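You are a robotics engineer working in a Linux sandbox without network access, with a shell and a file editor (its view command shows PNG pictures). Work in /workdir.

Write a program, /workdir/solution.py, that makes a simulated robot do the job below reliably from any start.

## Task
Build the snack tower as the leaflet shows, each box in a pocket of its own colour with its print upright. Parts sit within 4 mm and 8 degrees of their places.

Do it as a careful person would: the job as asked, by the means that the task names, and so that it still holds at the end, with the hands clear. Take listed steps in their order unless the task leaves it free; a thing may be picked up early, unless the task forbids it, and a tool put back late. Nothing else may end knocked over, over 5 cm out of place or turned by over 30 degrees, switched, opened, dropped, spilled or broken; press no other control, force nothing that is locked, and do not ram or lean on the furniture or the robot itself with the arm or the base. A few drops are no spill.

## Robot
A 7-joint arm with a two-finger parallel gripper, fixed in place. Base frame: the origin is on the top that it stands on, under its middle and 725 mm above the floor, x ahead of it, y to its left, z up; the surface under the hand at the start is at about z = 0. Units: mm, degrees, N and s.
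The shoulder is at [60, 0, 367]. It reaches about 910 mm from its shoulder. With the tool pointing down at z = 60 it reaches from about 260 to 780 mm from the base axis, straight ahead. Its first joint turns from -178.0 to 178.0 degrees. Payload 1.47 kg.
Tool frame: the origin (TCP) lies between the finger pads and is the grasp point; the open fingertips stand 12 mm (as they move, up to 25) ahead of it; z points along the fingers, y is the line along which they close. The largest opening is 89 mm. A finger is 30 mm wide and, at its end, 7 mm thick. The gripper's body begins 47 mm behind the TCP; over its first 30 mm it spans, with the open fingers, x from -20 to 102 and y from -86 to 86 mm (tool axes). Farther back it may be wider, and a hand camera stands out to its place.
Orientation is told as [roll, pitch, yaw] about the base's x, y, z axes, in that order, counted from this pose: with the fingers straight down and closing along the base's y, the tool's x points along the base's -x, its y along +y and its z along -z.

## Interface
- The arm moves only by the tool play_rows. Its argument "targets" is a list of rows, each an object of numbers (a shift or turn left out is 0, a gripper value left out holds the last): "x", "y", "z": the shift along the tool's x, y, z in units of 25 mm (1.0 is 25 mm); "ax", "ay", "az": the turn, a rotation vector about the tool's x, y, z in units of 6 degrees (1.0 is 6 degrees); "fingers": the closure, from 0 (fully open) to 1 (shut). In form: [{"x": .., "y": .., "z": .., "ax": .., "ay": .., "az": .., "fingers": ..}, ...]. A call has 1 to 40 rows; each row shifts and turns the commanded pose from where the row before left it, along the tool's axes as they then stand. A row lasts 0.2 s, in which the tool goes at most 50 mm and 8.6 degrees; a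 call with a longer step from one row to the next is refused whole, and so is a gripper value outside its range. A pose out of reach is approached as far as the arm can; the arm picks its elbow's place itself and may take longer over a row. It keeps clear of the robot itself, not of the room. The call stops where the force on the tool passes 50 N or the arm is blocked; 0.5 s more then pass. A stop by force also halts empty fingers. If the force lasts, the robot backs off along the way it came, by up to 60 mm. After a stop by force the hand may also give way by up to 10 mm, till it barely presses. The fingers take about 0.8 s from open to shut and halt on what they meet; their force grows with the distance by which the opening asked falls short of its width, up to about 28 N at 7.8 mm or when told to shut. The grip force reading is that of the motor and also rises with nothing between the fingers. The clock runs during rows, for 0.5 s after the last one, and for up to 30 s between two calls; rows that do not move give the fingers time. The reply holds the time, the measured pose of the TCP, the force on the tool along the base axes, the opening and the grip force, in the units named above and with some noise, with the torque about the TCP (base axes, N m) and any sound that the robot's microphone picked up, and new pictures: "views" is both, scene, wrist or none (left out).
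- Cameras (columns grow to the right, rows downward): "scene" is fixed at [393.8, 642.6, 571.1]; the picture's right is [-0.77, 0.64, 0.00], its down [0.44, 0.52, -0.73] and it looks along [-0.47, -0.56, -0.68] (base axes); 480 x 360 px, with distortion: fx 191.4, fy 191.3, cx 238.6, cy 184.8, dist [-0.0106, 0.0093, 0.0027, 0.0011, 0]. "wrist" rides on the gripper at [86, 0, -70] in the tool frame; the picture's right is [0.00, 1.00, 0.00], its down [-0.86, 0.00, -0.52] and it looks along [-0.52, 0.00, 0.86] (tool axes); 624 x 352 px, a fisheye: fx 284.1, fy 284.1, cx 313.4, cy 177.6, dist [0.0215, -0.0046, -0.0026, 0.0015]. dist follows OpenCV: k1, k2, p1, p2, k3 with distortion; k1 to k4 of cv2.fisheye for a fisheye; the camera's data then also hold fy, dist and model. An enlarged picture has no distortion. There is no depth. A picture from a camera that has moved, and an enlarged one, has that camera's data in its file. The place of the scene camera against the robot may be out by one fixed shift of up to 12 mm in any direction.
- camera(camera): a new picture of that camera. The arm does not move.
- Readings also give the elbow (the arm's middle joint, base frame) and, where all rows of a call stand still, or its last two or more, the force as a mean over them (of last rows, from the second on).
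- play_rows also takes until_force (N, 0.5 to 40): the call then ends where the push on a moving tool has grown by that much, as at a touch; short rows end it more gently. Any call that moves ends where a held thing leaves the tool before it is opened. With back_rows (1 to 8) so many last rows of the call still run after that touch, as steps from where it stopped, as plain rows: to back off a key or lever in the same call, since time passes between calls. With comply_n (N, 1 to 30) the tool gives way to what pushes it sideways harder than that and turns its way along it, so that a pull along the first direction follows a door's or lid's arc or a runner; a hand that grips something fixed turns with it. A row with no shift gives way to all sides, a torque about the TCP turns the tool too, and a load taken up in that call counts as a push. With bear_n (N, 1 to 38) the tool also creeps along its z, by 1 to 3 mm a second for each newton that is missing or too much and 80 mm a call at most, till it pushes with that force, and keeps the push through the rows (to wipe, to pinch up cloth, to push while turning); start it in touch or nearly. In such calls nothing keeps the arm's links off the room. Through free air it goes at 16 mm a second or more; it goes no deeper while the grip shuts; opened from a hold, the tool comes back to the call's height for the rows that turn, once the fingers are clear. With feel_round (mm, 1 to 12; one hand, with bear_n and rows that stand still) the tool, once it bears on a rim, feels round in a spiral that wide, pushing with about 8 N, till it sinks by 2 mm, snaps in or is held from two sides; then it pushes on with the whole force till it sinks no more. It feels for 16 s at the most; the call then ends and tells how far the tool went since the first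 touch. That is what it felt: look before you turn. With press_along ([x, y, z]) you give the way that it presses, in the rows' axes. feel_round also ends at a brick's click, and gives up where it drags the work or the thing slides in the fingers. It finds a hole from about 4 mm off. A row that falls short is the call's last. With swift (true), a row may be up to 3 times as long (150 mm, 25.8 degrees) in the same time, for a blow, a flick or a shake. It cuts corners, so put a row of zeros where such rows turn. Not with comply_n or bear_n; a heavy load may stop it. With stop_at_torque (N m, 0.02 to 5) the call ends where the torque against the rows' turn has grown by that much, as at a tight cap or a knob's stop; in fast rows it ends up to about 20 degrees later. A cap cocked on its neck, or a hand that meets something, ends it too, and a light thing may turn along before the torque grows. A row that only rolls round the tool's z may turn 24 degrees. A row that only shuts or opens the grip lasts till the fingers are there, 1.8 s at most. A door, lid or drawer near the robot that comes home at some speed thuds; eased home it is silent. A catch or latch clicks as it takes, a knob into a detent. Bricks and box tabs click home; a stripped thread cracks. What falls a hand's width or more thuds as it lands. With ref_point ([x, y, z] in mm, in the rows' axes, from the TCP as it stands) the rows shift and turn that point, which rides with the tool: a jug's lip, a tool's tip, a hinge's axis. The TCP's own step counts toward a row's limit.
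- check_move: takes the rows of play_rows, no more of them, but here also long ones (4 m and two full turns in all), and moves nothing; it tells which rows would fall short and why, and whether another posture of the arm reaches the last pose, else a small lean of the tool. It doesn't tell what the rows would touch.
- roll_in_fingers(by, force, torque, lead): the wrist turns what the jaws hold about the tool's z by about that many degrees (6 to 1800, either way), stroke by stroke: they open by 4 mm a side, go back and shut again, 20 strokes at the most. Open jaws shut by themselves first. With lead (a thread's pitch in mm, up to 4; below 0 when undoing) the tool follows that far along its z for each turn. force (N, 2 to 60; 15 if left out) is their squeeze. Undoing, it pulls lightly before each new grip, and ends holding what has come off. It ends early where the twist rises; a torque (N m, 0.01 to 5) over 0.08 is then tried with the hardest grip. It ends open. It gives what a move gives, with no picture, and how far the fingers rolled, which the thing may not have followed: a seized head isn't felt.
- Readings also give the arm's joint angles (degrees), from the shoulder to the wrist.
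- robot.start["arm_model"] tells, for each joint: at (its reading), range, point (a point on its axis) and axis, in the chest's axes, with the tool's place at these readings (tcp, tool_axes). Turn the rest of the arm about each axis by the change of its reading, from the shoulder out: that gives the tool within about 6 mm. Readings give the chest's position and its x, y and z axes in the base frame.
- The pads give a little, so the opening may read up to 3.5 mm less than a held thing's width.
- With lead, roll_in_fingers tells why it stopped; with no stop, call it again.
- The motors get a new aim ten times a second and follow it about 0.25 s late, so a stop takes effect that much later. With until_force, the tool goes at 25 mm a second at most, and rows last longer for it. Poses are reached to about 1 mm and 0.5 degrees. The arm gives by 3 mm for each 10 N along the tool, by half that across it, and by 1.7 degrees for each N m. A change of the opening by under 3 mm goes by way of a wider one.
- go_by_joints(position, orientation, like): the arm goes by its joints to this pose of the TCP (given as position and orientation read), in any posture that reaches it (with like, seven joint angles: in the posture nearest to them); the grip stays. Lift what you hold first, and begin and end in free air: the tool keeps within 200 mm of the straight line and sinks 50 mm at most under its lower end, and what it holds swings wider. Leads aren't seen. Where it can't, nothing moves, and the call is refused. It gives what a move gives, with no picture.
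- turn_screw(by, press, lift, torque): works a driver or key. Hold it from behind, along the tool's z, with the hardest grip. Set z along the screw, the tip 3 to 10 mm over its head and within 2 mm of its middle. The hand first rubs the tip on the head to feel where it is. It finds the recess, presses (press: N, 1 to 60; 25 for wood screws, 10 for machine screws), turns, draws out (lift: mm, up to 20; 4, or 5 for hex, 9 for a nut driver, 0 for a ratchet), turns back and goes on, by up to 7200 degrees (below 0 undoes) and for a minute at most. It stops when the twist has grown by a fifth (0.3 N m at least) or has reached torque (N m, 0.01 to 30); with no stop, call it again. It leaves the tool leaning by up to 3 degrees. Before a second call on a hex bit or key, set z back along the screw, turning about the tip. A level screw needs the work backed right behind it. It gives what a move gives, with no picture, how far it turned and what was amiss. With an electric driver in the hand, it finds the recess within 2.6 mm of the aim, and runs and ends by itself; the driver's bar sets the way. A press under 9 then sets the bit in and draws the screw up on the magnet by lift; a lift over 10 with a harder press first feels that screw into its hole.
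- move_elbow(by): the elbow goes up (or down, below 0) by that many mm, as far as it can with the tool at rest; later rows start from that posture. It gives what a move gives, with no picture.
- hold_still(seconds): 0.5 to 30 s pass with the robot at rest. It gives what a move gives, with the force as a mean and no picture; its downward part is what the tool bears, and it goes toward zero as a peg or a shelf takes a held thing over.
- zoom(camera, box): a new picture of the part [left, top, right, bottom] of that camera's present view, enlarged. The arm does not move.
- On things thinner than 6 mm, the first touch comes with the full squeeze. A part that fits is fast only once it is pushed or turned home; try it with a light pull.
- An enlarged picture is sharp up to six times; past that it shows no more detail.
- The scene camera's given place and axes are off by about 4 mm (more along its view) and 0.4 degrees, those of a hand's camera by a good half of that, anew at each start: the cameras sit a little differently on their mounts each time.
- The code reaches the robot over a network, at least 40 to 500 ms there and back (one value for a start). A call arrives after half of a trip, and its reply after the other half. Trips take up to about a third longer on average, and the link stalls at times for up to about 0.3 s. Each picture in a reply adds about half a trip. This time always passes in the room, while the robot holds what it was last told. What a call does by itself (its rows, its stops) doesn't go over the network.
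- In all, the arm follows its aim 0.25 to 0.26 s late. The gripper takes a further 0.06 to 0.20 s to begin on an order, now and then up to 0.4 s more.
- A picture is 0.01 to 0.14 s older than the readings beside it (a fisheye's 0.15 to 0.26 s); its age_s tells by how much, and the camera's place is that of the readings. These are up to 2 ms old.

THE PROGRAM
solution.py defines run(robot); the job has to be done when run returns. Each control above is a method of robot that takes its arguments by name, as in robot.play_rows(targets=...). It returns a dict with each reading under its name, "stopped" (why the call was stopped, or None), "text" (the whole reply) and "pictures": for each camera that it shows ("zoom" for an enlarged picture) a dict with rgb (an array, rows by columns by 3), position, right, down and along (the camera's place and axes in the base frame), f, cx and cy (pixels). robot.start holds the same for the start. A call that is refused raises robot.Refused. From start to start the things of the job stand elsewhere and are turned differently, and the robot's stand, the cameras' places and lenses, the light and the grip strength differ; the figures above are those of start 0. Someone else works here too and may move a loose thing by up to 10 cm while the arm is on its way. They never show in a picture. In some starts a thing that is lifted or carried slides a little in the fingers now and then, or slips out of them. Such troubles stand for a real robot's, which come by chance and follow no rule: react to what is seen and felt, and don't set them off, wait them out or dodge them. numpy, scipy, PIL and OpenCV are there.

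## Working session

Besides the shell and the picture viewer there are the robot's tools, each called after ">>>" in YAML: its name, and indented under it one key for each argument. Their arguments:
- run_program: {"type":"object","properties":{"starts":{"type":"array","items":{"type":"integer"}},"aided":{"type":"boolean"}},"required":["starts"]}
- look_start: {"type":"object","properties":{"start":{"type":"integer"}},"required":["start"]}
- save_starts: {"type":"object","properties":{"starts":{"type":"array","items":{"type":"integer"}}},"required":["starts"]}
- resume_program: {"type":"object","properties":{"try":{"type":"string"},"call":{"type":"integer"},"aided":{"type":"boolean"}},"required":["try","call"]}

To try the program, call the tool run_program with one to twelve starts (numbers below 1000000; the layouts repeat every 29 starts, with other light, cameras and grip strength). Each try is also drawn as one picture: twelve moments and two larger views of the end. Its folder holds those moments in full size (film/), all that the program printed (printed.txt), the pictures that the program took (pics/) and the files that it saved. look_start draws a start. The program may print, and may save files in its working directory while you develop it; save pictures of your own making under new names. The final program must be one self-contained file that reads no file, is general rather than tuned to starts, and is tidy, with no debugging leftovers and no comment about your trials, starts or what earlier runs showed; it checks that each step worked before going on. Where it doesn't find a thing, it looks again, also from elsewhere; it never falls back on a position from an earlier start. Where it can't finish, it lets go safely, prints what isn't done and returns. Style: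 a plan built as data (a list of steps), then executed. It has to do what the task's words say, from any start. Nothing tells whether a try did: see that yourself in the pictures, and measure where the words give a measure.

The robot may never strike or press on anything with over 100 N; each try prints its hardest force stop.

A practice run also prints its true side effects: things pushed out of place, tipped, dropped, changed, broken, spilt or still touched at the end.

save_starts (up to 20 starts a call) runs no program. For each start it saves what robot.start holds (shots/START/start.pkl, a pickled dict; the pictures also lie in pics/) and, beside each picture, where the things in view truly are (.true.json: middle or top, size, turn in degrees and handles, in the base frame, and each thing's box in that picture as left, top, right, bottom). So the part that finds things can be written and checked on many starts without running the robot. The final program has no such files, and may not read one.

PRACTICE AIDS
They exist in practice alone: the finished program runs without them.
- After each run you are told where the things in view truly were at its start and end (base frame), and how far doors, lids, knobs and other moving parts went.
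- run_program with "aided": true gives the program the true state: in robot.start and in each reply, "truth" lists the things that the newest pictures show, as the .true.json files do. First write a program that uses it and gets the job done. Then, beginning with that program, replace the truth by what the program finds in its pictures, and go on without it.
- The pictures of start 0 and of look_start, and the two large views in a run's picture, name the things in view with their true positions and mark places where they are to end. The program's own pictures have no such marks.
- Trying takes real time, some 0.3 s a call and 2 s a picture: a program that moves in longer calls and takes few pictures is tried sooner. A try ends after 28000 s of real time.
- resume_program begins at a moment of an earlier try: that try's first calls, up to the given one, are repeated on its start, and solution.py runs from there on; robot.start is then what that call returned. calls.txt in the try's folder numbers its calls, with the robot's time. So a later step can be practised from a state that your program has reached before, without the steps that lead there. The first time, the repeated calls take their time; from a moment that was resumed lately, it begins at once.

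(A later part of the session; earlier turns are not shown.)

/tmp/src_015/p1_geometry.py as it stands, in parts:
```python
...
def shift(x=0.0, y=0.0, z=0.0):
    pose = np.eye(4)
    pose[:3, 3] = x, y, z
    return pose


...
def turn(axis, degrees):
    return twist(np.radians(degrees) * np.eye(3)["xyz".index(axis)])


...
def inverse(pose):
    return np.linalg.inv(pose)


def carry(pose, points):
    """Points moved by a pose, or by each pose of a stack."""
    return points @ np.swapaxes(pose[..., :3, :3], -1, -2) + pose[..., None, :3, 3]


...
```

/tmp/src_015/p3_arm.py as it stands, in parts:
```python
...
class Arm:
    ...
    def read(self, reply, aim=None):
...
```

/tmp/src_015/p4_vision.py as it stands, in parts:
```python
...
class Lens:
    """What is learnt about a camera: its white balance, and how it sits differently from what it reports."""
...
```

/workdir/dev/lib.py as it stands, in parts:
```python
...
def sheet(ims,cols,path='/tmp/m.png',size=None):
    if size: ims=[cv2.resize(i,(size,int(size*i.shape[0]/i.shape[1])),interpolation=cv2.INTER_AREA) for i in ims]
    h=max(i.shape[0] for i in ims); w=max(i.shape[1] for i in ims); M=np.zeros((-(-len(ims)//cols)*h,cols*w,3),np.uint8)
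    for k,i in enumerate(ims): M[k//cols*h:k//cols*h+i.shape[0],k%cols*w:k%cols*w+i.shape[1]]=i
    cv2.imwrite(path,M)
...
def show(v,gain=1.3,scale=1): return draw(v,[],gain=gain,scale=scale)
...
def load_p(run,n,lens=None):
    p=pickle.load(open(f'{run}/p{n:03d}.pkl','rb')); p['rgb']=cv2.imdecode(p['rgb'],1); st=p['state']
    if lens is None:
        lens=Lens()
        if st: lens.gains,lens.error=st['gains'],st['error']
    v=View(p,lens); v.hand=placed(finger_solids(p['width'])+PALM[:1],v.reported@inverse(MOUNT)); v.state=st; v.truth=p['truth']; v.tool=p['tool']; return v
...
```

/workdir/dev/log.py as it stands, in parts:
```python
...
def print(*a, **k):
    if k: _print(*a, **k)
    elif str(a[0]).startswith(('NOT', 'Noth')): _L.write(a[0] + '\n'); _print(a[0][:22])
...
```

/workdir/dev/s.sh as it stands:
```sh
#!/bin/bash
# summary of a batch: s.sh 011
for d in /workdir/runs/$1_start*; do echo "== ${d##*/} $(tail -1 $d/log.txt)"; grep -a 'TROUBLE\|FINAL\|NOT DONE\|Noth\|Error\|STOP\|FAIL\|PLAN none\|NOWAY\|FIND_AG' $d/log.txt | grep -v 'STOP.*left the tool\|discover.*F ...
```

>>> run_program:
  starts: [43,52,53,38,50,29,32,39,42,44,47,54]
  aided: true

```text
start 43: the program ran to its end; ended at 800 s after 503 calls; force stops 0; side effects: none; picture: runs/015_start43/film.png
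truly, at the start (base frame, mm): tower base middle [515.0, -150.0, 19.0], turned -45.0 degrees; centre post middle [195.0, 255.0, 50.0], turned -35.0 degrees; red wafer box middle [176.0, 117.0, 48.0], turned 134.0 degrees; blue wafer box middle [470.0, 168.0, 40.0], turned 81.0 degrees; red wafer box middle [363.0, -192.0, 40.0], turned 97.0 degrees; blue wafer box middle [265.0, 19.0, 48.0], turned 125.0 degrees; red wafer box middle [508.0, 82.0, 40.0], turned 158.0 degrees; blue wafer box middle [458.0, -19.0, 40.0], turned -107.0 degrees; red wafer box middle [563.0, 11.0, 40.0], turned 166.0 degrees; blue wafer box middle [271.0, 110.0, 48.0], turned 180.0 degrees; green mint box middle [534.0, -325.0, 28.0], turned -32.0 degrees; green mint box middle [854.0, -164.0, 28.0], turned 46.0 degrees; green mint box middle [661.0, -209.0, 28.0], turned -98.0 degrees; green mint box middle [573.0, -459.0, 9.0], turned -23.0 degrees; upper tier middle [783.0, -402.0, 37.0], turned 65.0 degrees; flower topper middle [567.0, -554.0, 35.0], turned 61.0 degrees
truly, at the end (base frame, mm): tower base middle [515.0, -150.0, 19.0], turned -45.0 degrees; red wafer box middle [563.0, -102.0, 52.0], turned 135.0 degrees; blue wafer box middle [447.0, -151.0, 52.0], turned -90.0 degrees; blue wafer box middle [516.0, -218.0, 52.0], turned 1.0 degrees; red wafer box middle [466.0, -198.0, 52.0], turned -45.0 degrees; red wafer box middle [563.0, -197.0, 52.0], turned -135.0 degrees; blue wafer box middle [584.0, -149.0, 52.0], turned 90.0 degrees; green mint box middle [479.0, -185.0, 132.0], turned -44.0 degrees; green mint box middle [551.0, -186.0, 132.0], turned -133.0 degrees; green mint box middle [551.0, -112.0, 132.0], turned -45.0 degrees; green mint box middle [480.0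, -114.0, 132.0], turned 45.0 degrees; upper tier middle [515.0, -150.0, 125.0], turned -45.0 degrees; flower topper middle [515.0, -151.0, 167.0], turned 135.0 degrees; tier board middle [730.0, -380.0, 16.0], turned -45.0 degrees; snack tower leaflet middle [728.0, 48.0, 133.0], turned -45.0 degrees

start 52: the program ran to its end; ended at 911 s after 558 calls; force stops 0; side effects: none; picture: runs/015_start52/film.png
truly, at the start (base frame, mm): tower base middle [315.0, -359.0, 19.0], turned 27.0 degrees; centre post middle [530.0, 95.0, 50.0], turned -136.0 degrees; red wafer box middle [448.0, 76.0, 40.0], turned 99.0 degrees; blue wafer box middle [314.0, 115.0, 48.0], turned -165.0 degrees; red wafer box middle [460.0, -29.0, 9.0], turned 106.0 degrees; blue wafer box middle [323.0, -105.0, 48.0], turned -24.0 degrees; red wafer box middle [387.0, 78.0, 48.0], turned 88.0 degrees; blue wafer box middle [439.0, -142.0, 40.0], turned 88.0 degrees; red wafer box middle [227.0, 75.0, 48.0], turned -52.0 degrees; blue wafer box middle [261.0, -154.0, 40.0], turned -174.0 degrees; green mint box middle [127.0, -273.0, 28.0], turned -28.0 degrees; green mint box middle [441.0, -508.0, 9.0], turned -19.0 degrees; green mint box middle [31.0, -558.0, 28.0], turned 112.0 degrees; green mint box middle [106.0, -414.0, 28.0], turned 145.0 degrees; upper tier middle [383.0, -738.0, 37.0], turned 3.0 degrees; flower topper middle [227.0, -749.0, 43.0], turned -113.0 degrees
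truly, at the end (base frame, mm): tower base middle [315.0, -360.0, 19.0], turned 27.0 degrees; red wafer box middle [255.0, -392.0, 52.0], turned -63.0 degrees; blue wafer box middle [251.0, -339.0, 52.0], turned 72.0 degrees; red wafer box middle [347.0, -420.0, 52.0], turned -153.0 degrees; blue wafer box middle [381.0, -380.0, 52.0], turned -108.0 degrees; red wafer box middle [377.0, -330.0, 52.0], turned 117.0 degrees; blue wafer box middle [337.0, -296.0, 52.0], turned 161.0 degrees; red wafer box middle [284.0, -299.0, 52.0], turned -154.0 degrees; blue wafer box middle [295.0, -425.0, 52.0], turned 161.0 degrees; green mint box middle [292.0, -315.0, 132.0], turned 27.0 degrees; green mint box middle [361.0, -337.0, 132.0], turned 117.0 degrees; green mint box middle [339.0, -406.0, 132.0], turned -153.0 degrees; green mint box middle [269.0, -383.0, 132.0], turned 117.0 degrees; upper tier middle [315.0, -360.0, 125.0], turned -153.0 degrees; flower topper middle [315.0, -360.0, 167.0], turned 27.0 degrees; tier board middle [310.0, -679.0, 16.0], turned -92.0 degrees

start 53: the program ran to its end; ended at 924 s after 593 calls; force stops 0; side effects: none; picture: runs/015_start53/film.png
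truly, at the start (base frame, mm): tower base middle [444.0, -9.0, 19.0], turned -45.0 degrees; centre post middle [475.0, 162.0, 50.0], turned 153.0 degrees; red wafer box middle [402.0, 396.0, 40.0], turned 48.0 degrees; blue wafer box middle [1.0, 300.0, 40.0], turned -80.0 degrees; red wafer box middle [368.0, 109.0, 15.0], turned 4.0 degrees; blue wafer box middle [277.0, -143.0, 40.0], turned 76.0 degrees; red wafer box middle [249.0, 95.0, 48.0], turned -25.0 degrees; blue wafer box middle [445.0, 355.0, 40.0], turned -74.0 degrees; red wafer box middle [467.0, 194.0, 20.0], turned 177.0 degrees; blue wafer box middle [301.0, 40.0, 40.0], turned 14.0 degrees; green mint box middle [614.0, 17.0, 28.0], turned -169.0 degrees; green mint box middle [668.0, -168.0, 36.0], turned -177.0 degrees; green mint box middle [514.0, -432.0, 28.0], turned 180.0 degrees; green mint box middle [759.0, -344.0, 36.0], turned -39.0 degrees; upper tier middle [348.0, -272.0, 29.0], turned 97.0 degrees; flower topper middle [588.0, -71.0, 35.0], turned -142.0 degrees
truly, at the end (base frame, mm): tower base middle [444.0, -9.0, 19.0], turned -45.0 degrees; centre post middle [444.0, -9.0, 62.0], turned -45.0 degrees; red wafer box middle [492.0, -57.0, 52.0], turned -136.0 degrees; blue wafer box middle [443.0, -77.0, 52.0], turned -180.0 degrees; red wafer box middle [493.0, 39.0, 52.0], turned 135.0 degrees; blue wafer box middle [375.0, -9.0, 52.0], turned 90.0 degrees; blue wafer box middle [512.0, -9.0, 52.0], turned -90.0 degrees; red wafer box middle [396.0, 39.0, 52.0], turned 43.0 degrees; blue wafer box middle [444.0, 59.0, 52.0], turned 1.0 degrees; green mint box middle [409.0, -45.0, 132.0], turned -45.0 degrees; green mint box middle [481.0, 27.0, 132.0], turned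 -45.0 degrees; green mint box middle [480.0, -45.0, 132.0], turned -135.0 degrees; green mint box middle [408.0, 26.0, 132.0], turned -135.0 degrees; upper tier middle [444.0, -9.0, 125.0], turned -45.0 degrees; flower topper middle [445.0, -9.0, 167.0], turned -135.0 degrees; tier board middle [678.0, -239.0, 16.0], turned -46.0 degrees

start 38: the program ran to its end; ended at 1047 s after 661 calls; force stops 0; side effects: none; picture: runs/015_start38/film.png
truly, at the start (base frame, mm): tower base middle [359.0, -272.0, 19.0], turned 84.0 degrees; centre post middle [483.0, -33.0, 21.0], turned 107.0 degrees; red wafer box middle [271.0, 73.0, 48.0], turned 76.0 degrees; blue wafer box middle [576.0, 88.0, 40.0], turned -3.0 degrees; red wafer box middle [494.0, 85.0, 9.0], turned 109.0 degrees; blue wafer box middle [130.0, -345.0, 40.0], turned 68.0 degrees; red wafer box middle [339.0, 73.0, 48.0], turned -64.0 degrees; blue wafer box middle [424.0, 218.0, 40.0], turned 136.0 degrees; red wafer box middle [233.0, -5.0, 48.0], turned 175.0 degrees; blue wafer box middle [298.0, -118.0, 40.0], turned 132.0 degrees; green mint box middle [577.0, -529.0, 28.0], turned -139.0 degrees; green mint box middle [188.0, -440.0, 9.0], turned -27.0 degrees; green mint box middle [206.0, -317.0, 28.0], turned -43.0 degrees; green mint box middle [167.0, -549.0, 36.0], turned 10.0 degrees; upper tier middle [330.0, -727.0, 37.0], turned -21.0 degrees; flower topper middle [447.0, -428.0, 35.0], turned 86.0 degrees
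truly, at the end (base frame, mm): tower base middle [359.0, -272.0, 19.0], turned 84.0 degrees; centre post middle [360.0, -272.0, 62.0], turned -95.0 degrees; red wafer box middle [352.0, -339.0, 52.0], turned -7.0 degrees; blue wafer box middle [403.0, -324.0, 52.0], turned -140.0 degrees; red wafer box middle [427.0, -277.0, 52.0], turned 85.0 degrees; blue wafer box middle [307.0, -314.0, 52.0], turned -52.0 degrees; blue wafer box middle [413.0, -228.0, 52.0], turned 129.0 degrees; green mint box middle [411.0, -276.0, 132.0], turned -96.0 degrees; green mint box middle [309.0, -268.0, 132.0], turned -95.0 degrees; green mint box middle [364.0, -221.0, 132.0], turned -5.0 degrees; green mint box middle [355.0, -324.0, 132.0], turned 175.0 degrees; upper tier middle [360.0, -272.0, 125.0], turned 175.0 degrees; flower topper middle [360.0, -273.0, 167.0], turned 145.0 degrees; snack tower leaflet middle [593.0, -270.0, 133.0], turned -90.0 degrees; tier board middle [277.0, -611.0, 16.0], turned -87.0 degrees

start 50: the program ran to its end; ended at 829 s after 523 calls; force stops 0; side effects: none; picture: runs/015_start50/film.png
truly, at the start (base frame, mm): tower base middle [320.0, -311.0, 19.0], turned -85.0 degrees; centre post middle [483.0, -218.0, 21.0], turned -2.0 degrees; red wafer box middle [422.0, 2.0, 48.0], turned -59.0 degrees; blue wafer box middle [524.0, 79.0, 40.0], turned 76.0 degrees; red wafer box middle [351.0, 12.0, 48.0], turned 112.0 degrees; blue wafer box middle [94.0, -392.0, 40.0], turned 53.0 degrees; red wafer box middle [340.0, -95.0, 48.0], turned 176.0 degrees; blue wafer box middle [521.0, 13.0, 40.0], turned 124.0 degrees; red wafer box middle [251.0, -192.0, 15.0], turned 23.0 degrees; blue wafer box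 middle [311.0, 202.0, 20.0], turned 88.0 degrees; green mint box middle [243.0, -460.0, 28.0], turned -12.0 degrees; green mint box middle [170.0, -349.0, 28.0], turned 170.0 degrees; green mint box middle [130.0, -440.0, 28.0], turned -3.0 degrees; green mint box middle [66.0, -478.0, 28.0], turned -159.0 degrees; upper tier middle [327.0, -783.0, 37.0], turned 27.0 degrees; flower topper middle [423.0, -523.0, 43.0], turned -24.0 degrees
truly, at the end (base frame, mm): tower base middle [320.0, -310.0, 19.0], turned -85.0 degrees; centre post middle [320.0, -310.0, 62.0], turned -175.0 degrees; red wafer box middle [388.0, -305.0, 52.0], turned -85.0 degrees; blue wafer box middle [372.0, -353.0, 52.0], turned 50.0 degrees; red wafer box middle [326.0, -378.0, 52.0], turned 4.0 degrees; red wafer box middle [252.0, -315.0, 52.0], turned 95.0 degrees; blue wafer box middle [276.0, -361.0, 52.0], turned -40.0 degrees; green mint box middle [325.0, -361.0, 132.0], turned -175.0 degrees; green mint box middle [270.0, -315.0, 132.0], turned -85.0 degrees; green mint box middle [371.0, -307.0, 132.0], turned -84.0 degrees; green mint box middle [316.0, -260.0, 132.0], turned 5.0 degrees; upper tier middle [320.0, -310.0, 125.0], turned -175.0 degrees; flower topper middle [321.0, -310.0, 167.0], turned -175.0 degrees; snack tower leaflet middle [596.0, -341.0, 133.0], turned -90.0 degrees; tier board middle [312.0, -652.0, 16.0], turned -89.0 degrees

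start 29: the program ran to its end; ended at 880 s after 518 calls; force stops 0; side effects: none; picture: runs/015_start29/film.png
truly, at the start (base frame, mm): tower base middle [321.0, -197.0, 19.0], turned -65.0 degrees; centre post middle [577.0, 66.0, 50.0], turned -50.0 degrees; red wafer box middle [253.0, 309.0, 20.0], turned 69.0 degrees; blue wafer box middle [486.0, 109.0, 40.0], turned 35.0 degrees; red wafer box middle [316.0, -14.0, 48.0], turned 134.0 degrees; blue wafer box middle [570.0, 225.0, 40.0], turned -110.0 degrees; red wafer box middle [135.0, -289.0, 40.0], turned 66.0 degrees; blue wafer box middle [453.0, 211.0, 40.0], turned -92.0 degrees; red wafer box middle [323.0, 58.0, 48.0], turned -162.0 degrees; blue wafer box middle [209.0, 144.0, 48.0], turned -45.0 degrees; green mint box middle [150.0, -579.0, 9.0], turned 39.0 degrees; green mint box middle [262.0, -495.0, 36.0], turned -15.0 degrees; green mint box middle [74.0, -558.0, 28.0], turned -125.0 degrees; green mint box middle [434.0, -421.0, 36.0], turned 88.0 degrees; upper tier middle [372.0, -530.0, 37.0], turned -97.0 degrees; flower topper middle [289.0, -710.0, 35.0], turned -88.0 degrees
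truly, at the end (base frame, mm): tower base middle [321.0, -196.0, 19.0], turned -64.0 degrees; red wafer box middle [351.0, -258.0, 52.0], turned 26.0 degrees; blue wafer box middle [344.0, -131.0, 52.0], turned -19.0 degrees; red wafer box middle [382.0, -166.0, 52.0], turned 115.0 degrees; blue wafer box middle [385.0, -218.0, 52.0], turned -110.0 degrees; red wafer box middle [260.0, -225.0, 52.0], turned 115.0 degrees; blue wafer box middle [299.0, -260.0, 52.0], turned 160.0 degrees; red wafer box middle [291.0, -135.0, 52.0], turned -155.0 degrees; blue wafer box middle [257.0, -173.0, 52.0], turned -110.0 degrees; green mint box middle [298.0, -150.0, 132.0], turned -154.0 degrees; green mint box middle [368.0, -174.0, 132.0], turned 117.0 degrees; green mint box middle [276.0, -219.0, 132.0], turned 116.0 degrees; green mint box middle [344.0, -242.0, 132.0], turned -155.0 degrees; upper tier middle [322.0, -196.0, 125.0], turned 116.0 degrees; flower topper middle [322.0, -198.0, 167.0], turned 116.0 degrees; snack tower leaflet middle [582.0, -208.0, 133.0], turned -88.0 degrees

start 32: the program ran to its end; ended at 386 s after 24 calls; force stops 0; side effects: none; picture: runs/015_start32/film.png
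truly, at the start (base frame, mm): tower base middle [431.0, -20.0, 19.0], turned -49.0 degrees; centre post middle [484.0, 154.0, 50.0], turned -151.0 degrees; red wafer box middle [239.0, 102.0, 48.0], turned -50.0 degrees; blue wafer box middle [261.0, 217.0, 48.0], turned 156.0 degrees; red wafer box middle [422.0, 157.0, 9.0], turned 79.0 degrees; blue wafer box middle [393.0, 296.0, 9.0], turned 169.0 degrees; red wafer box middle [355.0, 334.0, 40.0], turned 122.0 degrees; blue wafer box middle [283.0, 396.0, 9.0], turned -54.0 degrees; red wafer box middle [283.0, 45.0, 40.0], turned -55.0 degrees; blue wafer box middle [43.0, 297.0, 40.0], turned -100.0 degrees; green mint box middle [562.0, -122.0, 28.0], turned -169.0 degrees; green mint box middle [466.0, -285.0, 28.0], turned 141.0 degrees; green mint box middle [296.0, -132.0, 28.0], turned -122.0 degrees; green mint box middle [601.0, -504.0, 28.0], turned -84.0 degrees; upper tier middle [801.0, -299.0, 37.0], turned 126.0 degrees; flower topper middle [657.0, -371.0, 43.0], turned 142.0 degrees
truly, at the end (base frame, mm): tower base middle [431.0, -20.0, 19.0], turned -49.0 degrees; centre post middle [484.0, 154.0, 50.0], turned -151.0 degrees; red wafer box middle [239.0, 102.0, 48.0], turned -50.0 degrees; blue wafer box middle [261.0, 217.0, 48.0], turned 156.0 degrees; red wafer box middle [422.0, 157.0, 9.0], turned 79.0 degrees; blue wafer box middle [393.0, 296.0, 9.0], turned 169.0 degrees; red wafer box middle [355.0, 334.0, 40.0], turned 122.0 degrees; blue wafer box middle [283.0, 396.0, 9.0], turned -54.0 degrees; red wafer box middle [283.0, 45.0, 40.0], turned -55.0 degrees; blue wafer box middle [43.0, 297.0, 40.0], turned -100.0 degrees; green mint box middle [562.0, -122.0, 28.0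], turned -169.0 degrees; green mint box middle [466.0, -285.0, 28.0], turned 141.0 degrees; green mint box middle [296.0, -132.0, 28.0], turned -122.0 degrees; green mint box middle [601.0, -504.0, 28.0], turned -84.0 degrees; upper tier middle [801.0, -299.0, 37.0], turned 126.0 degrees; flower topper middle [657.0, -371.0, 43.0], turned 142.0 degrees
NOT DONE: centre post 
NOT DONE: red boxes in
NOT DONE: blue boxes i
NOT DONE: upper tier o
NOT DONE: green boxes 
NOT DONE: flower into

start 39: the program ran to its end; ended at 978 s after 535 calls; force stops 0; side effects: none; picture: runs/015_start39/film.png
truly, at the start (base frame, mm): tower base middle [396.0, 68.0, 19.0], turned 141.0 degrees; centre post middle [310.0, 371.0, 50.0], turned 113.0 degrees; red wafer box middle [364.0, 286.0, 40.0], turned -68.0 degrees; blue wafer box middle [37.0, 453.0, 9.0], turned 56.0 degrees; red wafer box middle [39.0, 351.0, 48.0], turned -138.0 degrees; blue wafer box middle [263.0, 154.0, 40.0], turned 66.0 degrees; red wafer box middle [279.0, 233.0, 48.0], turned -84.0 degrees; blue wafer box middle [165.0, 325.0, 48.0], turned 117.0 degrees; red wafer box middle [177.0, 502.0, 9.0], turned 140.0 degrees; blue wafer box middle [77.0, 292.0, 48.0], turned -15.0 degrees; green mint box middle [640.0, -43.0, 36.0], turned -101.0 degrees; green mint box middle [512.0, -104.0, 36.0], turned 11.0 degrees; green mint box middle [306.0, -157.0, 28.0], turned -121.0 degrees; green mint box middle [409.0, -197.0, 9.0], turned -53.0 degrees; upper tier middle [712.0, -233.0, 37.0], turned -123.0 degrees; flower topper middle [542.0, -356.0, 14.0], turned -47.0 degrees
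truly, at the end (base frame, mm): tower base middle [395.0, 67.0, 19.0], turned 141.0 degrees; centre post middle [395.0, 67.0, 62.0], turned 50.0 degrees; red wafer box middle [437.0, 120.0, 52.0], turned -39.0 degrees; blue wafer box middle [328.0, 61.0, 52.0], turned -84.0 degrees; red wafer box middle [448.0, 23.0, 52.0], turned -129.0 degrees; blue wafer box middle [402.0, -1.0, 52.0], turned 6.0 degrees; red wafer box middle [342.0, 109.0, 52.0], turned -129.0 degrees; blue wafer box middle [389.0, 134.0, 52.0], turned -173.0 degrees; red wafer box middle [353.0, 13.0, 52.0], turned 141.0 degrees; blue wafer box middle [463.0, 73.0, 52.0], turned -84.0 degrees; green mint box middle [428.0, 106.0, 132.0], turned 142.0 degrees; green mint box middle [435.0, 35.0, 132.0], turned -129.0 degrees; green mint box middle [363.0, 27.0, 132.0], turned -39.0 degrees; green mint box middle [355.0, 99.0, 132.0], turned 50.0 degrees; upper tier middle [395.0, 67.0, 125.0], turned 51.0 degrees; flower topper middle [395.0, 67.0, 167.0], turned -69.0 degrees

start 42: the program ran to its end; ended at 973 s after 537 calls; force stops 0; side effects: none; picture: runs/015_start42/film.png
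truly, at the start (base frame, mm): tower base middle [321.0, -316.0, 19.0], turned 179.0 degrees; centre post middle [471.0, -147.0, 33.0], turned 81.0 degrees; red wafer box middle [328.0, 191.0, 9.0], turned -175.0 degrees; blue wafer box middle [359.0, -180.0, 40.0], turned -166.0 degrees; red wafer box middle [248.0, -105.0, 48.0], turned -104.0 degrees; blue wafer box middle [238.0, -38.0, 48.0], turned 11.0 degrees; red wafer box middle [264.0, 211.0, 40.0], turned 64.0 degrees; blue wafer box middle [535.0, 116.0, 40.0], turned -22.0 degrees; red wafer box middle [348.0, -128.0, 48.0], turned 79.0 degrees; blue wafer box middle [313.0, 30.0, 48.0], turned 149.0 degrees; green mint box middle [122.0, -300.0, 28.0], turned 149.0 degrees; green mint box middle [213.0, -460.0, 28.0], turned -173.0 degrees; green mint box middle [436.0, -563.0, 36.0], turned 108.0 degrees; green mint box middle [77.0, -721.0, 28.0], turned 49.0 degrees; upper tier middle [374.0, -726.0, 37.0], turned -13.0 degrees; flower topper middle [69.0, -411.0, 35.0], turned 170.0 degrees
truly, at the end (base frame, mm): tower base middle [321.0, -316.0, 19.0], turned 179.0 degrees; centre post middle [321.0, -316.0, 62.0], turned 179.0 degrees; red wafer box middle [320.0, -384.0, 52.0], turned 180.0 degrees; blue wafer box middle [272.0, -363.0, 52.0], turned 133.0 degrees; red wafer box middle [253.0, -315.0, 52.0], turned -92.0 degrees; blue wafer box middle [369.0, -365.0, 52.0], turned -136.0 degrees; red wafer box middle [389.0, -317.0, 52.0], turned 90.0 degrees; green mint box middle [321.0, -265.0, 132.0], turned 180.0 degrees; green mint box middle [320.0, -368.0, 132.0], turned 0.0 degrees; green mint box middle [270.0, -316.0, 132.0], turned -91.0 degrees; green mint box middle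 [372.0, -316.0, 132.0], turned -90.0 degrees; upper tier middle [321.0, -316.0, 125.0], turned 180.0 degrees; flower topper middle [322.0, -316.0, 167.0], turned -150.0 degrees; snack tower leaflet middle [593.0, -320.0, 133.0], turned -90.0 degrees; tier board middle [336.0, -635.0, 16.0], turned -85.0 degrees

start 44: the program ran to its end; ended at 945 s after 553 calls; force stops 0; side effects: none; picture: runs/015_start44/film.png
truly, at the start (base frame, mm): tower base middle [417.0, 348.0, 19.0], turned 95.0 degrees; centre post middle [-104.0, 357.0, 50.0], turned 49.0 degrees; red wafer box middle [264.0, 281.0, 40.0], turned -1.0 degrees; blue wafer box middle [138.0, 537.0, 40.0], turned 140.0 degrees; red wafer box middle [28.0, 555.0, 40.0], turned -126.0 degrees; blue wafer box middle [273.0, 424.0, 40.0], turned 81.0 degrees; red wafer box middle [527.0, 135.0, 40.0], turned 113.0 degrees; blue wafer box middle [156.0, 478.0, 40.0], turned 85.0 degrees; red wafer box middle [-116.0, 265.0, 40.0], turned -178.0 degrees; blue wafer box middle [287.0, 315.0, 16.0], turned 64.0 degrees; green mint box middle [500.0, 64.0, 28.0], turned -154.0 degrees; green mint box middle [497.0, 208.0, 28.0], turned 172.0 degrees; green mint box middle [737.0, 129.0, 28.0], turned 33.0 degrees; green mint box middle [650.0, 494.0, 9.0], turned -13.0 degrees; upper tier middle [804.0, 411.0, 37.0], turned 25.0 degrees; flower topper middle [655.0, 299.0, 43.0], turned 51.0 degrees
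truly, at the end (base frame, mm): tower base middle [417.0, 349.0, 19.0], turned 95.0 degrees; red wafer box middle [411.0, 417.0, 52.0], turned -176.0 degrees; blue wafer box middle [461.0, 400.0, 52.0], turned 140.0 degrees; red wafer box middle [485.0, 355.0, 52.0], turned -86.0 degrees; blue wafer box middle [468.0, 305.0, 52.0], turned 49.0 degrees; blue wafer box middle [364.0, 394.0, 52.0], turned 50.0 degrees; red wafer box middle [349.0, 343.0, 52.0], turned 95.0 degrees; green mint box middle [366.0, 345.0, 132.0], turned 95.0 degrees; green mint box middle [421.0, 297.0, 132.0], turned -175.0 degrees; green mint box middle [412.0, 399.0, 132.0], turned -175.0 degrees; green mint box middle [467.0, 353.0, 132.0], turned -84.0 degrees; upper tier middle [417.0, 349.0, 125.0], turned -85.0 degrees; flower topper middle [416.0, 349.0, 167.0], turned -175.0 degrees; snack tower leaflet middle [420.0, 593.0, 133.0], turned 0.0 degrees; tier board middle [761.0, 318.0, 16.0], turned 7.0 degrees

start 47: the program ran to its end; ended at 894 s after 500 calls; force stops 0; side effects: none; picture: runs/015_start47/film.png
truly, at the start (base frame, mm): tower base middle [308.0, 80.0, 19.0], turned -90.0 degrees; centre post middle [514.0, 596.0, 50.0], turned -31.0 degrees; red wafer box middle [265.0, 239.0, 40.0], turned -13.0 degrees; blue wafer box middle [452.0, 284.0, 40.0], turned -32.0 degrees; red wafer box middle [388.0, 220.0, 40.0], turned 15.0 degrees; blue wafer box middle [171.0, 195.0, 40.0], turned 80.0 degrees; red wafer box middle [325.0, 278.0, 48.0], turned -40.0 degrees; blue wafer box middle [525.0, 386.0, 40.0], turned -46.0 degrees; red wafer box middle [374.0, 400.0, 48.0], turned -80.0 degrees; blue wafer box middle [445.0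, 150.0, 40.0], turned -165.0 degrees; green mint box middle [455.0, -15.0, 28.0], turned -116.0 degrees; green mint box middle [184.0, -58.0, 28.0], turned 106.0 degrees; green mint box middle [302.0, -275.0, 36.0], turned 119.0 degrees; green mint box middle [346.0, -173.0, 36.0], turned 94.0 degrees; upper tier middle [248.0, -413.0, 35.0], turned -76.0 degrees; flower topper middle [232.0, -253.0, 43.0], turned -132.0 degrees
truly, at the end (base frame, mm): tower base middle [308.0, 80.0, 19.0], turned -90.0 degrees; centre post middle [308.0, 80.0, 62.0], turned 90.0 degrees; red wafer box middle [375.0, 79.0, 52.0], turned 90.0 degrees; blue wafer box middle [259.0, 128.0, 52.0], turned -135.0 degrees; red wafer box middle [307.0, 149.0, 52.0], turned 0.0 degrees; blue wafer box middle [259.0, 32.0, 52.0], turned -46.0 degrees; red wafer box middle [241.0, 81.0, 52.0], turned -90.0 degrees; blue wafer box middle [356.0, 32.0, 52.0], turned -135.0 degrees; red wafer box middle [308.0, 11.0, 52.0], turned -180.0 degrees; blue wafer box middle [355.0, 128.0, 52.0], turned -45.0 degrees; green mint box middle [359.0, 79.0, 132.0], turned -89.0 degrees; green mint box middle [308.0, 131.0, 132.0], turned 180.0 degrees; green mint box middle [307.0, 29.0, 132.0], turned 180.0 degrees; green mint box middle [257.0, 79.0, 132.0], turned 89.0 degrees; upper tier middle [308.0, 79.0, 125.0], turned -90.0 degrees; flower topper middle [308.0, 79.0, 167.0], turned -60.0 degrees

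start 54: the program ran to its end; ended at 888 s after 571 calls; force stops 0; side effects: none; picture: runs/015_start54/film.png
truly, at the start (base frame, mm): tower base middle [274.0, -299.0, 19.0], turned 180.0 degrees; centre post middle [764.0, -249.0, 50.0], turned 95.0 degrees; red wafer box middle [656.0, -344.0, 48.0], turned -134.0 degrees; blue wafer box middle [598.0, -339.0, 48.0], turned -92.0 degrees; red wafer box middle [655.0, -252.0, 48.0], turned -12.0 degrees; blue wafer box middle [482.0, -492.0, 11.0], turned 155.0 degrees; red wafer box middle [671.0, -546.0, 40.0], turned 152.0 degrees; blue wafer box middle [780.0, -388.0, 40.0], turned 70.0 degrees; red wafer box middle [421.0, -438.0, 40.0], turned -29.0 degrees; blue wafer box middle [421.0, -361.0, 40.0], turned -57.0 degrees; green mint box middle [174.0, -119.0, 28.0], turned -64.0 degrees; green mint box middle [171.0, -451.0, 28.0], turned -164.0 degrees; green mint box middle [38.0, -401.0, 36.0], turned 71.0 degrees; green mint box middle [-279.0, -267.0, 28.0], turned 121.0 degrees; upper tier middle [-140.0, -359.0, 37.0], turned 150.0 degrees; flower topper middle [128.0, -221.0, 35.0], turned 2.0 degrees
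truly, at the end (base frame, mm): tower base middle [274.0, -299.0, 19.0], turned 180.0 degrees; centre post middle [274.0, -299.0, 62.0], turned -90.0 degrees; red wafer box middle [273.0, -367.0, 52.0], turned -1.0 degrees; blue wafer box middle [227.0, -250.0, 52.0], turned 45.0 degrees; red wafer box middle [342.0, -299.0, 52.0], turned -91.0 degrees; blue wafer box middle [225.0, -347.0, 52.0], turned 134.0 degrees; red wafer box middle [206.0, -298.0, 52.0], turned 88.0 degrees; blue wafer box middle [321.0, -346.0, 52.0], turned 44.0 degrees; green mint box middle [274.0, -247.0, 132.0], turned 1.0 degrees; green mint box middle [275.0, -350.0, 132.0], turned 0.0 degrees; green mint box middle [224.0, -299.0, 132.0], turned -89.0 degrees; green mint box middle [325.0, -297.0, 132.0], turned 89.0 degrees; upper tier middle [274.0, -299.0, 125.0], turned -179.0 degrees; flower topper middle [273.0, -298.0, 167.0], turned -60.0 degrees; snack tower leaflet middle [239.0, -587.0, 133.0], turned -178.0 degrees; tier board middle [-35.0, -298.0, 16.0], turned 180.0 degrees
```

```bash
cd /workdir; dev/s.sh 015 200 10; cut -c1-200 runs/015_start32/log.txt | head -60
```

```text
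== 015_start29 [879s v107] END real 1923 cpu 181
[302s v38] T held thing left the tool
[339s v44] T red wafer box was touched too early
[879s v107] FINAL cen0.0/0/0 red0.7/0/0 red0.3/0/0 red0.3/0/0 red0.9/0/0 blu0.5/0/0 blu0.9/0/0 blu0.9/0/0 blu0.5/0/0 upp1.0/0/0 gre0.6/0/0 gre1.1/0/0 gre0.6/0/0 gre1.1/0/0 flo2.2/0/3
== 015_start32 [386s v4] END real 2721 cpu 1752
[47s v4] TROUBLE a centre post can't be found
[77s v4] TROUBLE a centre post can't be found
NOT DONE: centre post into the base
NOT DONE: red boxes into the red pockets
NOT DONE: blue boxes into the blue pockets
NOT DONE: upper tier onto the post
NOT DONE: green boxes into the green pockets
NOT DONE: flower into the tier's hub
[386s v4] FINAL cen? red? red? red? red? blu? blu? blu? blu? upp? gre? gre? gre? gre? flo?
== 015_start38 [1047s v111] END real 2336 cpu 213
[344s v43] T red wafer box isn't where it was
[1047s v111] FINAL cen1.0/0/0 red1.2/0/0 red1.4/0/0 red0.8/0/0 red2.1/0/0 blu1.0/0/0 blu1.4/0/0 blu1.5/0/0 blu1.5/0/0 upp1.0/0/0 gre0.4/0/0 gre1.6/0/0 gre1.8/0/0 gre1.8/0/0 flo1.4/0/0
== 015_start39 [977s v106] END real 2044 cpu 194
[823s v88] T held thing left the tool
[977s v106] FINAL cen0.0/0/0 red0.9/0/0 red1.4/0/0 red1.1/0/0 red0.9/0/0 blu1.4/0/0 blu0.2/0/0 blu1.1/0/0 blu1.4/0/0 upp0.0/0/0 gre0.3/0/0 gre0.3/0/0 gre0.3/0/0 gre1.1/0/0 flo0.0/0/0
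== 015_start42 [972s v106] END real 2038 cpu 200
[338s v39] T red wafer box isn't where it was
[972s v106] FINAL cen0.0/0/0 red0.3/0/0 red0.3/0/0 red0.3/0/0 red0.8/0/0 blu0.4/0/0 blu0.6/0/0 blu1.2/0/0 blu0.6/0/0 upp0.0/0/0 gre0.9/0/0 gre0.9/0/0 gre0.9/0/0 gre0.9/0/0 flo1.0/0/0
== 015_start43 [800s v101] END real 1831 cpu 182
[727s v89] T flower topper isn't where it was
[738s v92] FIND_AGAIN tower [515.0, -150.0, 19.0]t0 [0.0, 0.0]  ERR[0.5, -0.4, 0.0] tilt0.1/0 yaw-0.6
[800s v101] FINAL cen1.0/0/0 red1.2/0/0 red0.3/0/0 red0.8/0/0 red0.8/0/0 blu1.3/0/0 blu1.0/0/0 blu1.0/0/0 blu1.0/0/0 upp0.0/0/0 gre0.2/0/0 gre1.9/0/0 gre1.1/0/0 gre1.1/0/0 flo1.0/0/3
== 015_start44 [944s v104] END real 2012 cpu 210
[944s v104] FINAL cen0.0/0/0 red0.1/0/0 red0.1/0/0 red0.9/0/0 red0.1/0/0 blu1.4/0/0 blu0.3/0/0 blu1.3/0/0 blu1.3/0/0 upp0.0/0/0 gre1.1/0/0 gre0.5/0/0 gre1.2/0/0 gre1.0/0/0 flo1.0/0/0
== 015_start47 [893s v105] END real 1933 cpu 180
[103s v16] T centre post isn't where it was
[893s v105] FINAL cen0.0/0/0 red0.8/0/0 red1.6/0/0 red1.3/0/0 red1.6/0/0 blu0.3/0/0 blu1.2/0/0 blu0.8/0/0 blu0.8/0/0 upp1.0/0/0 gre1.0/0/0 gre1.0/0/0 gre0.1/0/0 gre1.0/0/0 flo1.0/0/0
== 015_start50 [828s v105] END real 1875 cpu 190
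[828s v105] FINAL cen0.0/0/0 red0.1/0/0 red0.9/0/0 red1.1/0/0 red0.9/0/0 blu0.9/0/0 blu1.1/0/0 blu1.4/0/0 blu1.3/0/0 upp0.0/0/0 gre0.6/0/0 gre1.5/0/0 gre1.0/0/0 gre1.1/0/0 flo1.0/0/0
== 015_start52 [910s v100] END real 2001 cpu 186
[910s v100] FINAL cen0.0/0/0 red1.6/0/0 red0.2/0/0 red1.3/0/0 red1.3/0/0 blu1.3/0/0 blu0.9/0/0 blu1.1/0/0 blu1.6/0/0 upp0.0/0/0 gre0.5/0/0 gre0.6/0/0 gre0.5/0/0 gre0.9/0/0 flo0.0/0/0
== 015_start53 [923s v121] END real 2113 cpu 228
[374s v45] TROUBLE lowering: stopped in row 2: the force on the tool changed by as much as was asked
[413s v52] T red wafer box has shifted
[432s v55] T red wafer box isn't where it was
[923s v121] FINAL cen0.0/0/0 red0.3/0/0 red0.8/0/0 red0.3/0/0 red0.3/0/0 blu0.2/0/0 blu0.2/0/0 blu0.8/0/0 blu1.0/0/0 upp0.0/0/0 gre0.2/0/0 gre0.9/0/0 gre1.1/0/0 gre1.1/0/0 flo1.0/0/0
== 015_start54 [888s v111] END real 2037 cpu 208
[888s v111] FINAL cen0.0/0/0 red1.0/0/0 red1.0/0/0 red0.2/0/0 red0.8/0/0 blu0.8/0/0 blu1.7/0/0 blu0.3/0/0 blu1.4/0/0 upp0.0/0/0 gre1.1/0/0 gre1.0/0/0 gre2.0/0/0 gre0.9/0/0 flo1.4/0/3
[15s v4] discover leaflet leafle[836.0, 170.0, 132.0]t0 [0.26, 99846.12, 0.6] 1.7s
[15s v4] discover tower base tower [433.0, -20.0, 19.0]t0 [0.61, 16415.26, 0.61] 0.7s
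[15s v4] lens [0.87, 0.71, -4.06] [-0.13, 0.14, -0.01] [0.98, 1.0, 1.06] [0.26, 632.0] table [762.3, -143.9] -69.0
[15s v4] discover upper tier upper [803.0, -299.0, 29.0]t0 [0.58, 4148.83, 0.33] 0.8s
[15s v4] discover wafer board wafer [711.0, -263.0, 10.0]t0 [0.54, 86389.79, 0.86] 1.1s
[15s v4] discover wafer board FAIL wafer [1214.0, 423.0, 10.0]t0 [0.0, 0.0, 0.0] 0.8s
[15s v4] discover red wafer box red wa[283.0, 45.0, 40.0]t0 [0.83, 2387.12, 0.92] 2.1s
[15s v4] discover red wafer box FAIL red wa[463.0, 154.0, 45.0]t26L [0.29, 130.91, 0.11] 3.2s
[15s v4] discover blue wafer box FAIL blue w[893.0, 243.0, 40.0]t0 [0.0, 0.0, 0.0] 2.2s
[15s v4] discover green mint box green [295.0, -131.0, 28.0]t0 [0.92, 1809.99, 0.97] 1.8s
[15s v4] discover green mint box green [560.0, -121.0, 28.0]t0 [0.78, 2461.15, 0.77] 1.8s
[15s v4] discover green mint box green [462.0, -284.0, 28.0]t0 [0.63, 1630.9, 0.79] 1.8s
[15s v4] discover green mint box green [597.0, -501.0, 28.0]t0 [0.86, 1893.3, 0.78] 1.7s
[15s v4] discover flower topper flower[655.0, -370.0, 43.0]t0 [0.75, 2613.95, 0.61] 3.0s
[15s v4] discover centre post FAIL centre[340.0, -542.0, 21.0]t90 [0.12, 8453.03, 0.98] 5.7s
[47s v4]   track tower [430.0, -19.0, 19.0]t0 None [0.0, 0.0] moved [0.0, 0.0]  ERR[-1.1, 0.5, 0.0] tilt0.0/0 yaw-0.3
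[47s v4] forget flower[655.0, -370.0, 43.0]t0
[47s v4] forget green [295.0, -131.0, 28.0]t0
[47s v4] forget green [560.0, -121.0, 28.0]t0
[47s v4] forget green [462.0, -284.0, 28.0]t0
[47s v4] forget green [597.0, -501.0, 28.0]t0
[47s v4] forget upper [803.0, -299.0, 29.0]t0
[47s v4] forget red wa[283.0, 45.0, 40.0]t0
[47s v4] discover upper tier FAIL upper [142.0, 48.0, 29.0]t0 [0.0, 0.0, 0.0] 0.2s
[47s v4] discover wafer board FAIL wafer [225.0, 80.0, 10.0]t0 [0.0, 0.0, 0.0] 0.1s
[47s v4] discover red wafer box FAIL red wa[88.0, 28.0, 40.0]t0 [0.0, 0.0, 0.0] 1.4s
[47s v4] discover blue wafer box FAIL blue w[88.0, 28.0, 40.0]t0 [0.0, 0.0, 0.0] 1.4s
[47s v4] discover green mint box FAIL green [73.0, 22.0, 28.0]t0 [0.0, 0.0, 0.0] 1.2s
[47s v4] discover flower topper FAIL flower[88.0, 28.0, 35.0]t0 [0.0, 0.0, 0.0] 2.3s
[47s v4] discover centre post FAIL centre[103.0, 34.0, 50.0]t0 [0.0, 0.0, 0.0] 2.2s
[47s v4] discover upper tier FAIL upper [142.0, 48.0, 29.0]t0 [0.0, 0.0, 0.0] 0.5s
[47s v4] discover wafer board FAIL wafer [225.0, 80.0, 10.0]t0 [0.0, 0.0, 0.0] 0.3s
[47s v4] discover red wafer box FAIL red wa[88.0, 28.0, 40.0]t0 [0.0, 0.0, 0.0] 4.7s
[47s v4] discover blue wafer box FAIL blue w[88.0, 28.0, 40.0]t0 [0.0, 0.0, 0.0] 4.8s
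[47s v4] discover green mint box FAIL green [73.0, 22.0, 28.0]t0 [0.0, 0.0, 0.0] 4.2s
[47s v4] discover flower topper FAIL flower[88.0, 28.0, 35.0]t0 [0.0, 0.0, 0.0] 7.4s
[47s v4] discover centre post FAIL centre[103.0, 34.0, 50.0]t0 [0.0, 0.0, 0.0] 7.2s
[47s v4]   track tower [430.0, -19.0, 19.0]t0 None [0.0, 0.0] moved [0.0, 0.0]  ERR[-1.1, 0.5, 0.0] tilt0.0/0 yaw-0.3
[47s v4] discover upper tier FAIL upper [142.0, 48.0, 29.0]t0 [0.0, 0.0, 0.0] 0.2s
[47s v4] discover wafer board FAIL wafer [225.0, 80.0, 10.0]t0 [0.0, 0.0, 0.0] 0.1s
[47s v4] discover red wafer box FAIL red wa[88.0, 28.0, 40.0]t0 [0.0, 0.0, 0.0] 1.6s
[47s v4] discover blue wafer box FAIL blue w[88.0, 28.0, 40.0]t0 [0.0, 0.0, 0.0] 1.6s
[47s v4] discover green mint box FAIL green [73.0, 22.0, 28.0]t0 [0.0, 0.0, 0.0] 1.4s
[47s v4] discover flower topper FAIL flower[88.0, 28.0, 35.0]t0 [0.0, 0.0, 0.0] 2.6s
[47s v4] discover centre post FAIL centre[103.0, 34.0, 50.0]t0 [0.0, 0.0, 0.0] 2.3s
[47s v4] discover upper tier FAIL upper [142.0, 48.0, 29.0]t0 [0.0, 0.0, 0.0] 0.5s
[47s v4] discover wafer board FAIL wafer [225.0, 80.0, 10.0]t0 [0.0, 0.0, 0.0] 0.3s
[47s v4] discover red wafer box FAIL red wa[88.0, 28.0, 40.0]t0 [0.0, 0.0, 0.0] 4.5s
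[47s v4] discover blue wafer box FAIL blue w[88.0, 28.0, 40.0]t0 [0.0, 0.0, 0.0] 4.5s
[47s v4] discover green mint box FAIL green [73.0, 22.0, 28.0]t0 [0.0, 0.0, 0.0] 3.8s
[47s v4] discover flower topper FAIL flower[88.0, 28.0, 35.0]t0 [0.0, 0.0, 0.0] 6.9s
[47s v4] discover centre post FAIL centre[103.0, 34.0, 50.0]t0 [0.0, 0.0, 0.0] 6.7s
[47s v4]   track tower [430.0, -19.0, 19.0]t0 None [0.0, 0.0] moved [0.0, 0.0]  ERR[-1.1, 0.5, 0.0] tilt0.0/0 yaw-0.3
[47s v4] discover upper tier FAIL upper [142.0, 48.0, 29.0]t0 [0.0, 0.0, 0.0] 0.2s
[47s v4] discover wafer board FAIL wafer [225.0, 80.0, 10.0]t0 [0.0, 0.0, 0.0] 0.1s
[47s v4] discover red wafer box FAIL red wa[88.0, 28.0, 40.0]t0 [0.0, 0.0, 0.0] 1.4s
[47s v4] discover blue wafer box FAIL blue w[88.0, 28.0, 40.0]t0 [0.0, 0.0, 0.0] 1.3s
[47s v4] discover green mint box FAIL green [73.0, 22.0, 28.0]t0 [0.0, 0.0, 0.0] 1.2s
[47s v4] discover flower topper FAIL flower[88.0, 28.0, 35.0]t0 [0.0, 0.0, 0.0] 2.3s
[47s v4] discover centre post FAIL centre[103.0, 34.0, 50.0]t0 [0.0, 0.0, 0.0] 2.1s
```

```bash
cd /workdir; cat > /tmp/t.py <<'E'
exec(open('/workdir/dev/lib.py').read())
run='runs/015_start32'; V=[load_p(run,n,Lens()) for n in range(1,5)]
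sheet([show(v) for v in V],2,size=600)
import subprocess
print(subprocess.run("grep -a -h 'lens ' runs/012_start3/log.txt",shell=True,capture_output=True,text=True).stdout)
E
OMP_NUM_THREADS=1 python3 /tmp/t.py
```

```text
[80s v15] lens [-1.23, 0.41, 3.78] [-0.03, -0.02, 0.08] [0.98, 1.0, 1.02] [0.79, 897.0] table [441.4, -28.3] 45.0
```

View /tmp/m.png

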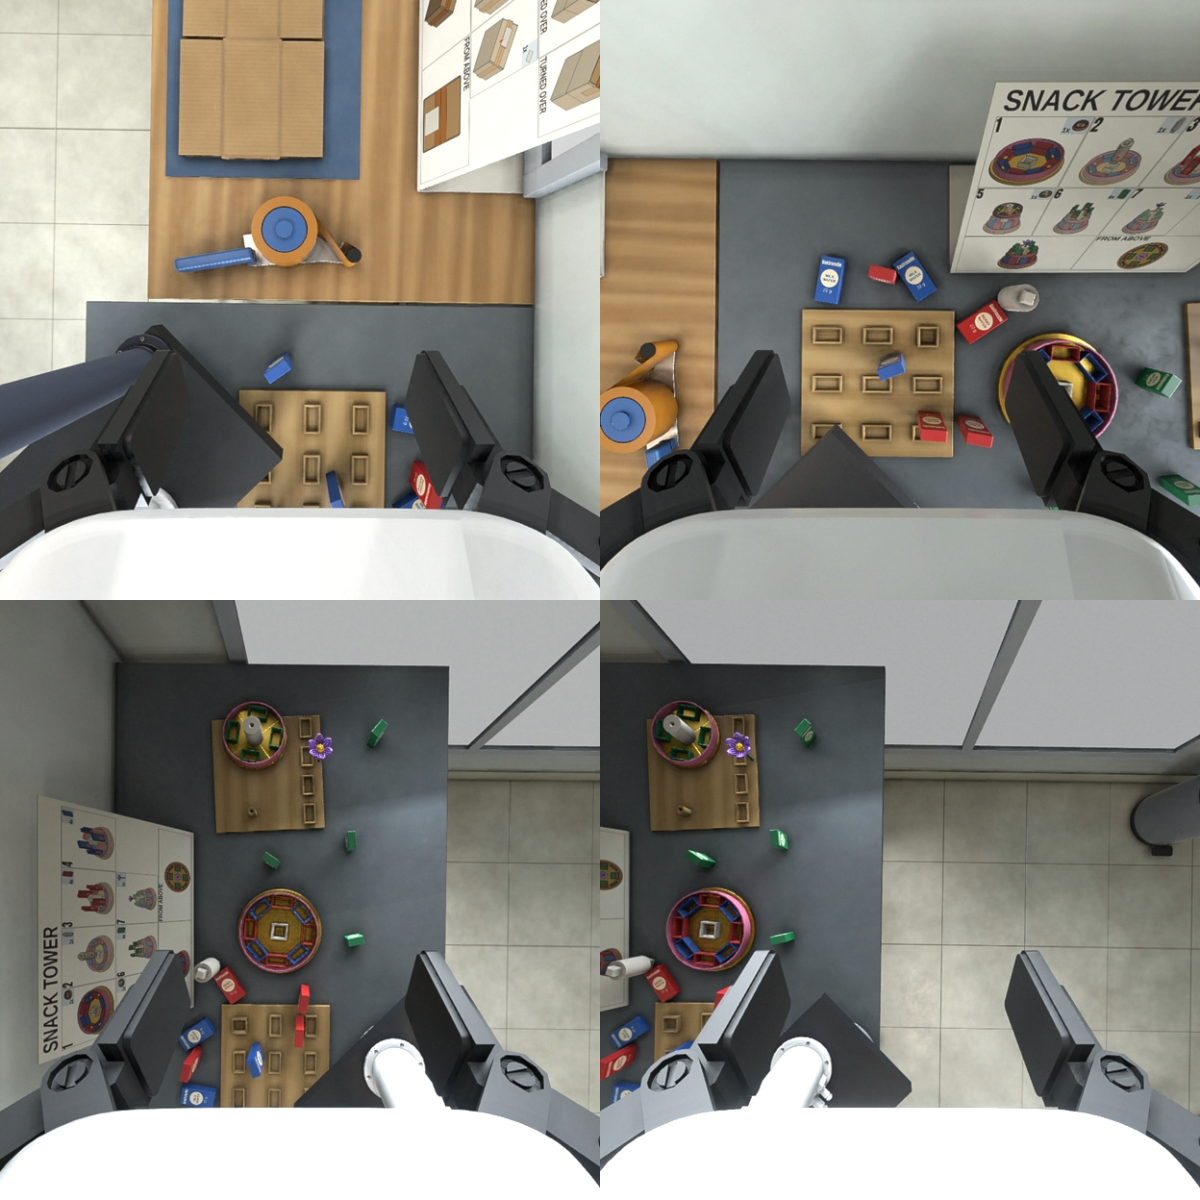

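```bash
cd /workdir; cat > dev/tab.py <<'E'
exec(open('/workdir/dev/lib.py').read())
import re
runs=sorted(glob.glob('/workdir/runs/0[0-9][0-9]_start*/p004.pkl')); D=[]; TR={}
for f in runs:
    run=os.path.dirname(f); s=int(run.split('start')[1])
    try: V=[load_p(run,n,Lens()) for n in range(1,5)]
    except Exception as e: continue
    V=[v for v in V if not v.state]
    m=re.search(r'table \[(.*), (.*)\] (\S+)',open(run+'/log.txt',errors='ignore').read())
    if not m or len(V)<3: continue
    t=np.array(list(map(float,m.groups()))); D.append((run[14:],s,V,t))
    if run[14:]!='015_start32': TR.setdefault(s%29,[]).append(t)
TR={k:np.median(v,0) for k,v in TR.items()}
if __name__=='__main__' and len(sys.argv)>1:
    print(len(D))
    for k in sorted(TR):
        t=TR[k]; print(k,t,carry(inverse(shift(*t[:2])@turn('z',t[2])),np.zeros((1,3)))[0,:2].round(),end=' | ')
E
OMP_NUM_THREADS=1 python3 dev/tab.py x
```

```text
46
0 [ 300. -240.    0.] [-300.  240.] | 1 [ 300. -340.    0.] [-300.  340.] | 2 [ 300. -330.    0.] [-300.  330.] | 3 [441.4 -28.3  45. ] [-292.  332.] | 4 [ 300. -340.    0.] [-300.  340.] | 5 [ 300. -290.    0.] [-300.  290.] | 6 [377.8  35.4  45. ] [-292.  242.] | 7 [448.5 -28.3  45. ] [-297.  337.] | 8 [ 300. -340.    0.] [-300.  340.] | 9 [ 300. -290.    0.] [-300.  290.] | 10 [388.7   38.05  44.5 ] [-304.  245.] | 11 [342.45 284.65  89.5 ] [-288.  340.] | 12 [300. 160.   0.] [-300. -160.] | 13 [ 300. -335.    0.] [-300.  335.] | 14 [ 512.1 -165.7   45. ] [-245.  479.] | 15 [435. 290.  90.] [-290.  435.] | 16 [448.5 -35.4  45. ] [-292.  342.] | 17 [ 300. -290.    0.] [-300.  290.] | 18 [300.  60.   0.] [-300.  -60.] | 19 [340. 300.  90.] [-300.  340.] | 21 [ 300. -340.    0.] [-300.  340.] | 22 [ 300. -290.    0.] [-300.  290.] | 23 [ 295. -340.    0.]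 [-295.  340.] | 24 [455.8  -26.95  45.5 ] [-300.  344.] | 25 [ 260. -300.  -90.] [-300. -260.] | 26 [ 290. -340.    0.] [-290.  340.] | 27 [ 290. -290.    0.] [-290.  290.] | 28 [290.  60.   0.] [-290.  -60.] | 
```

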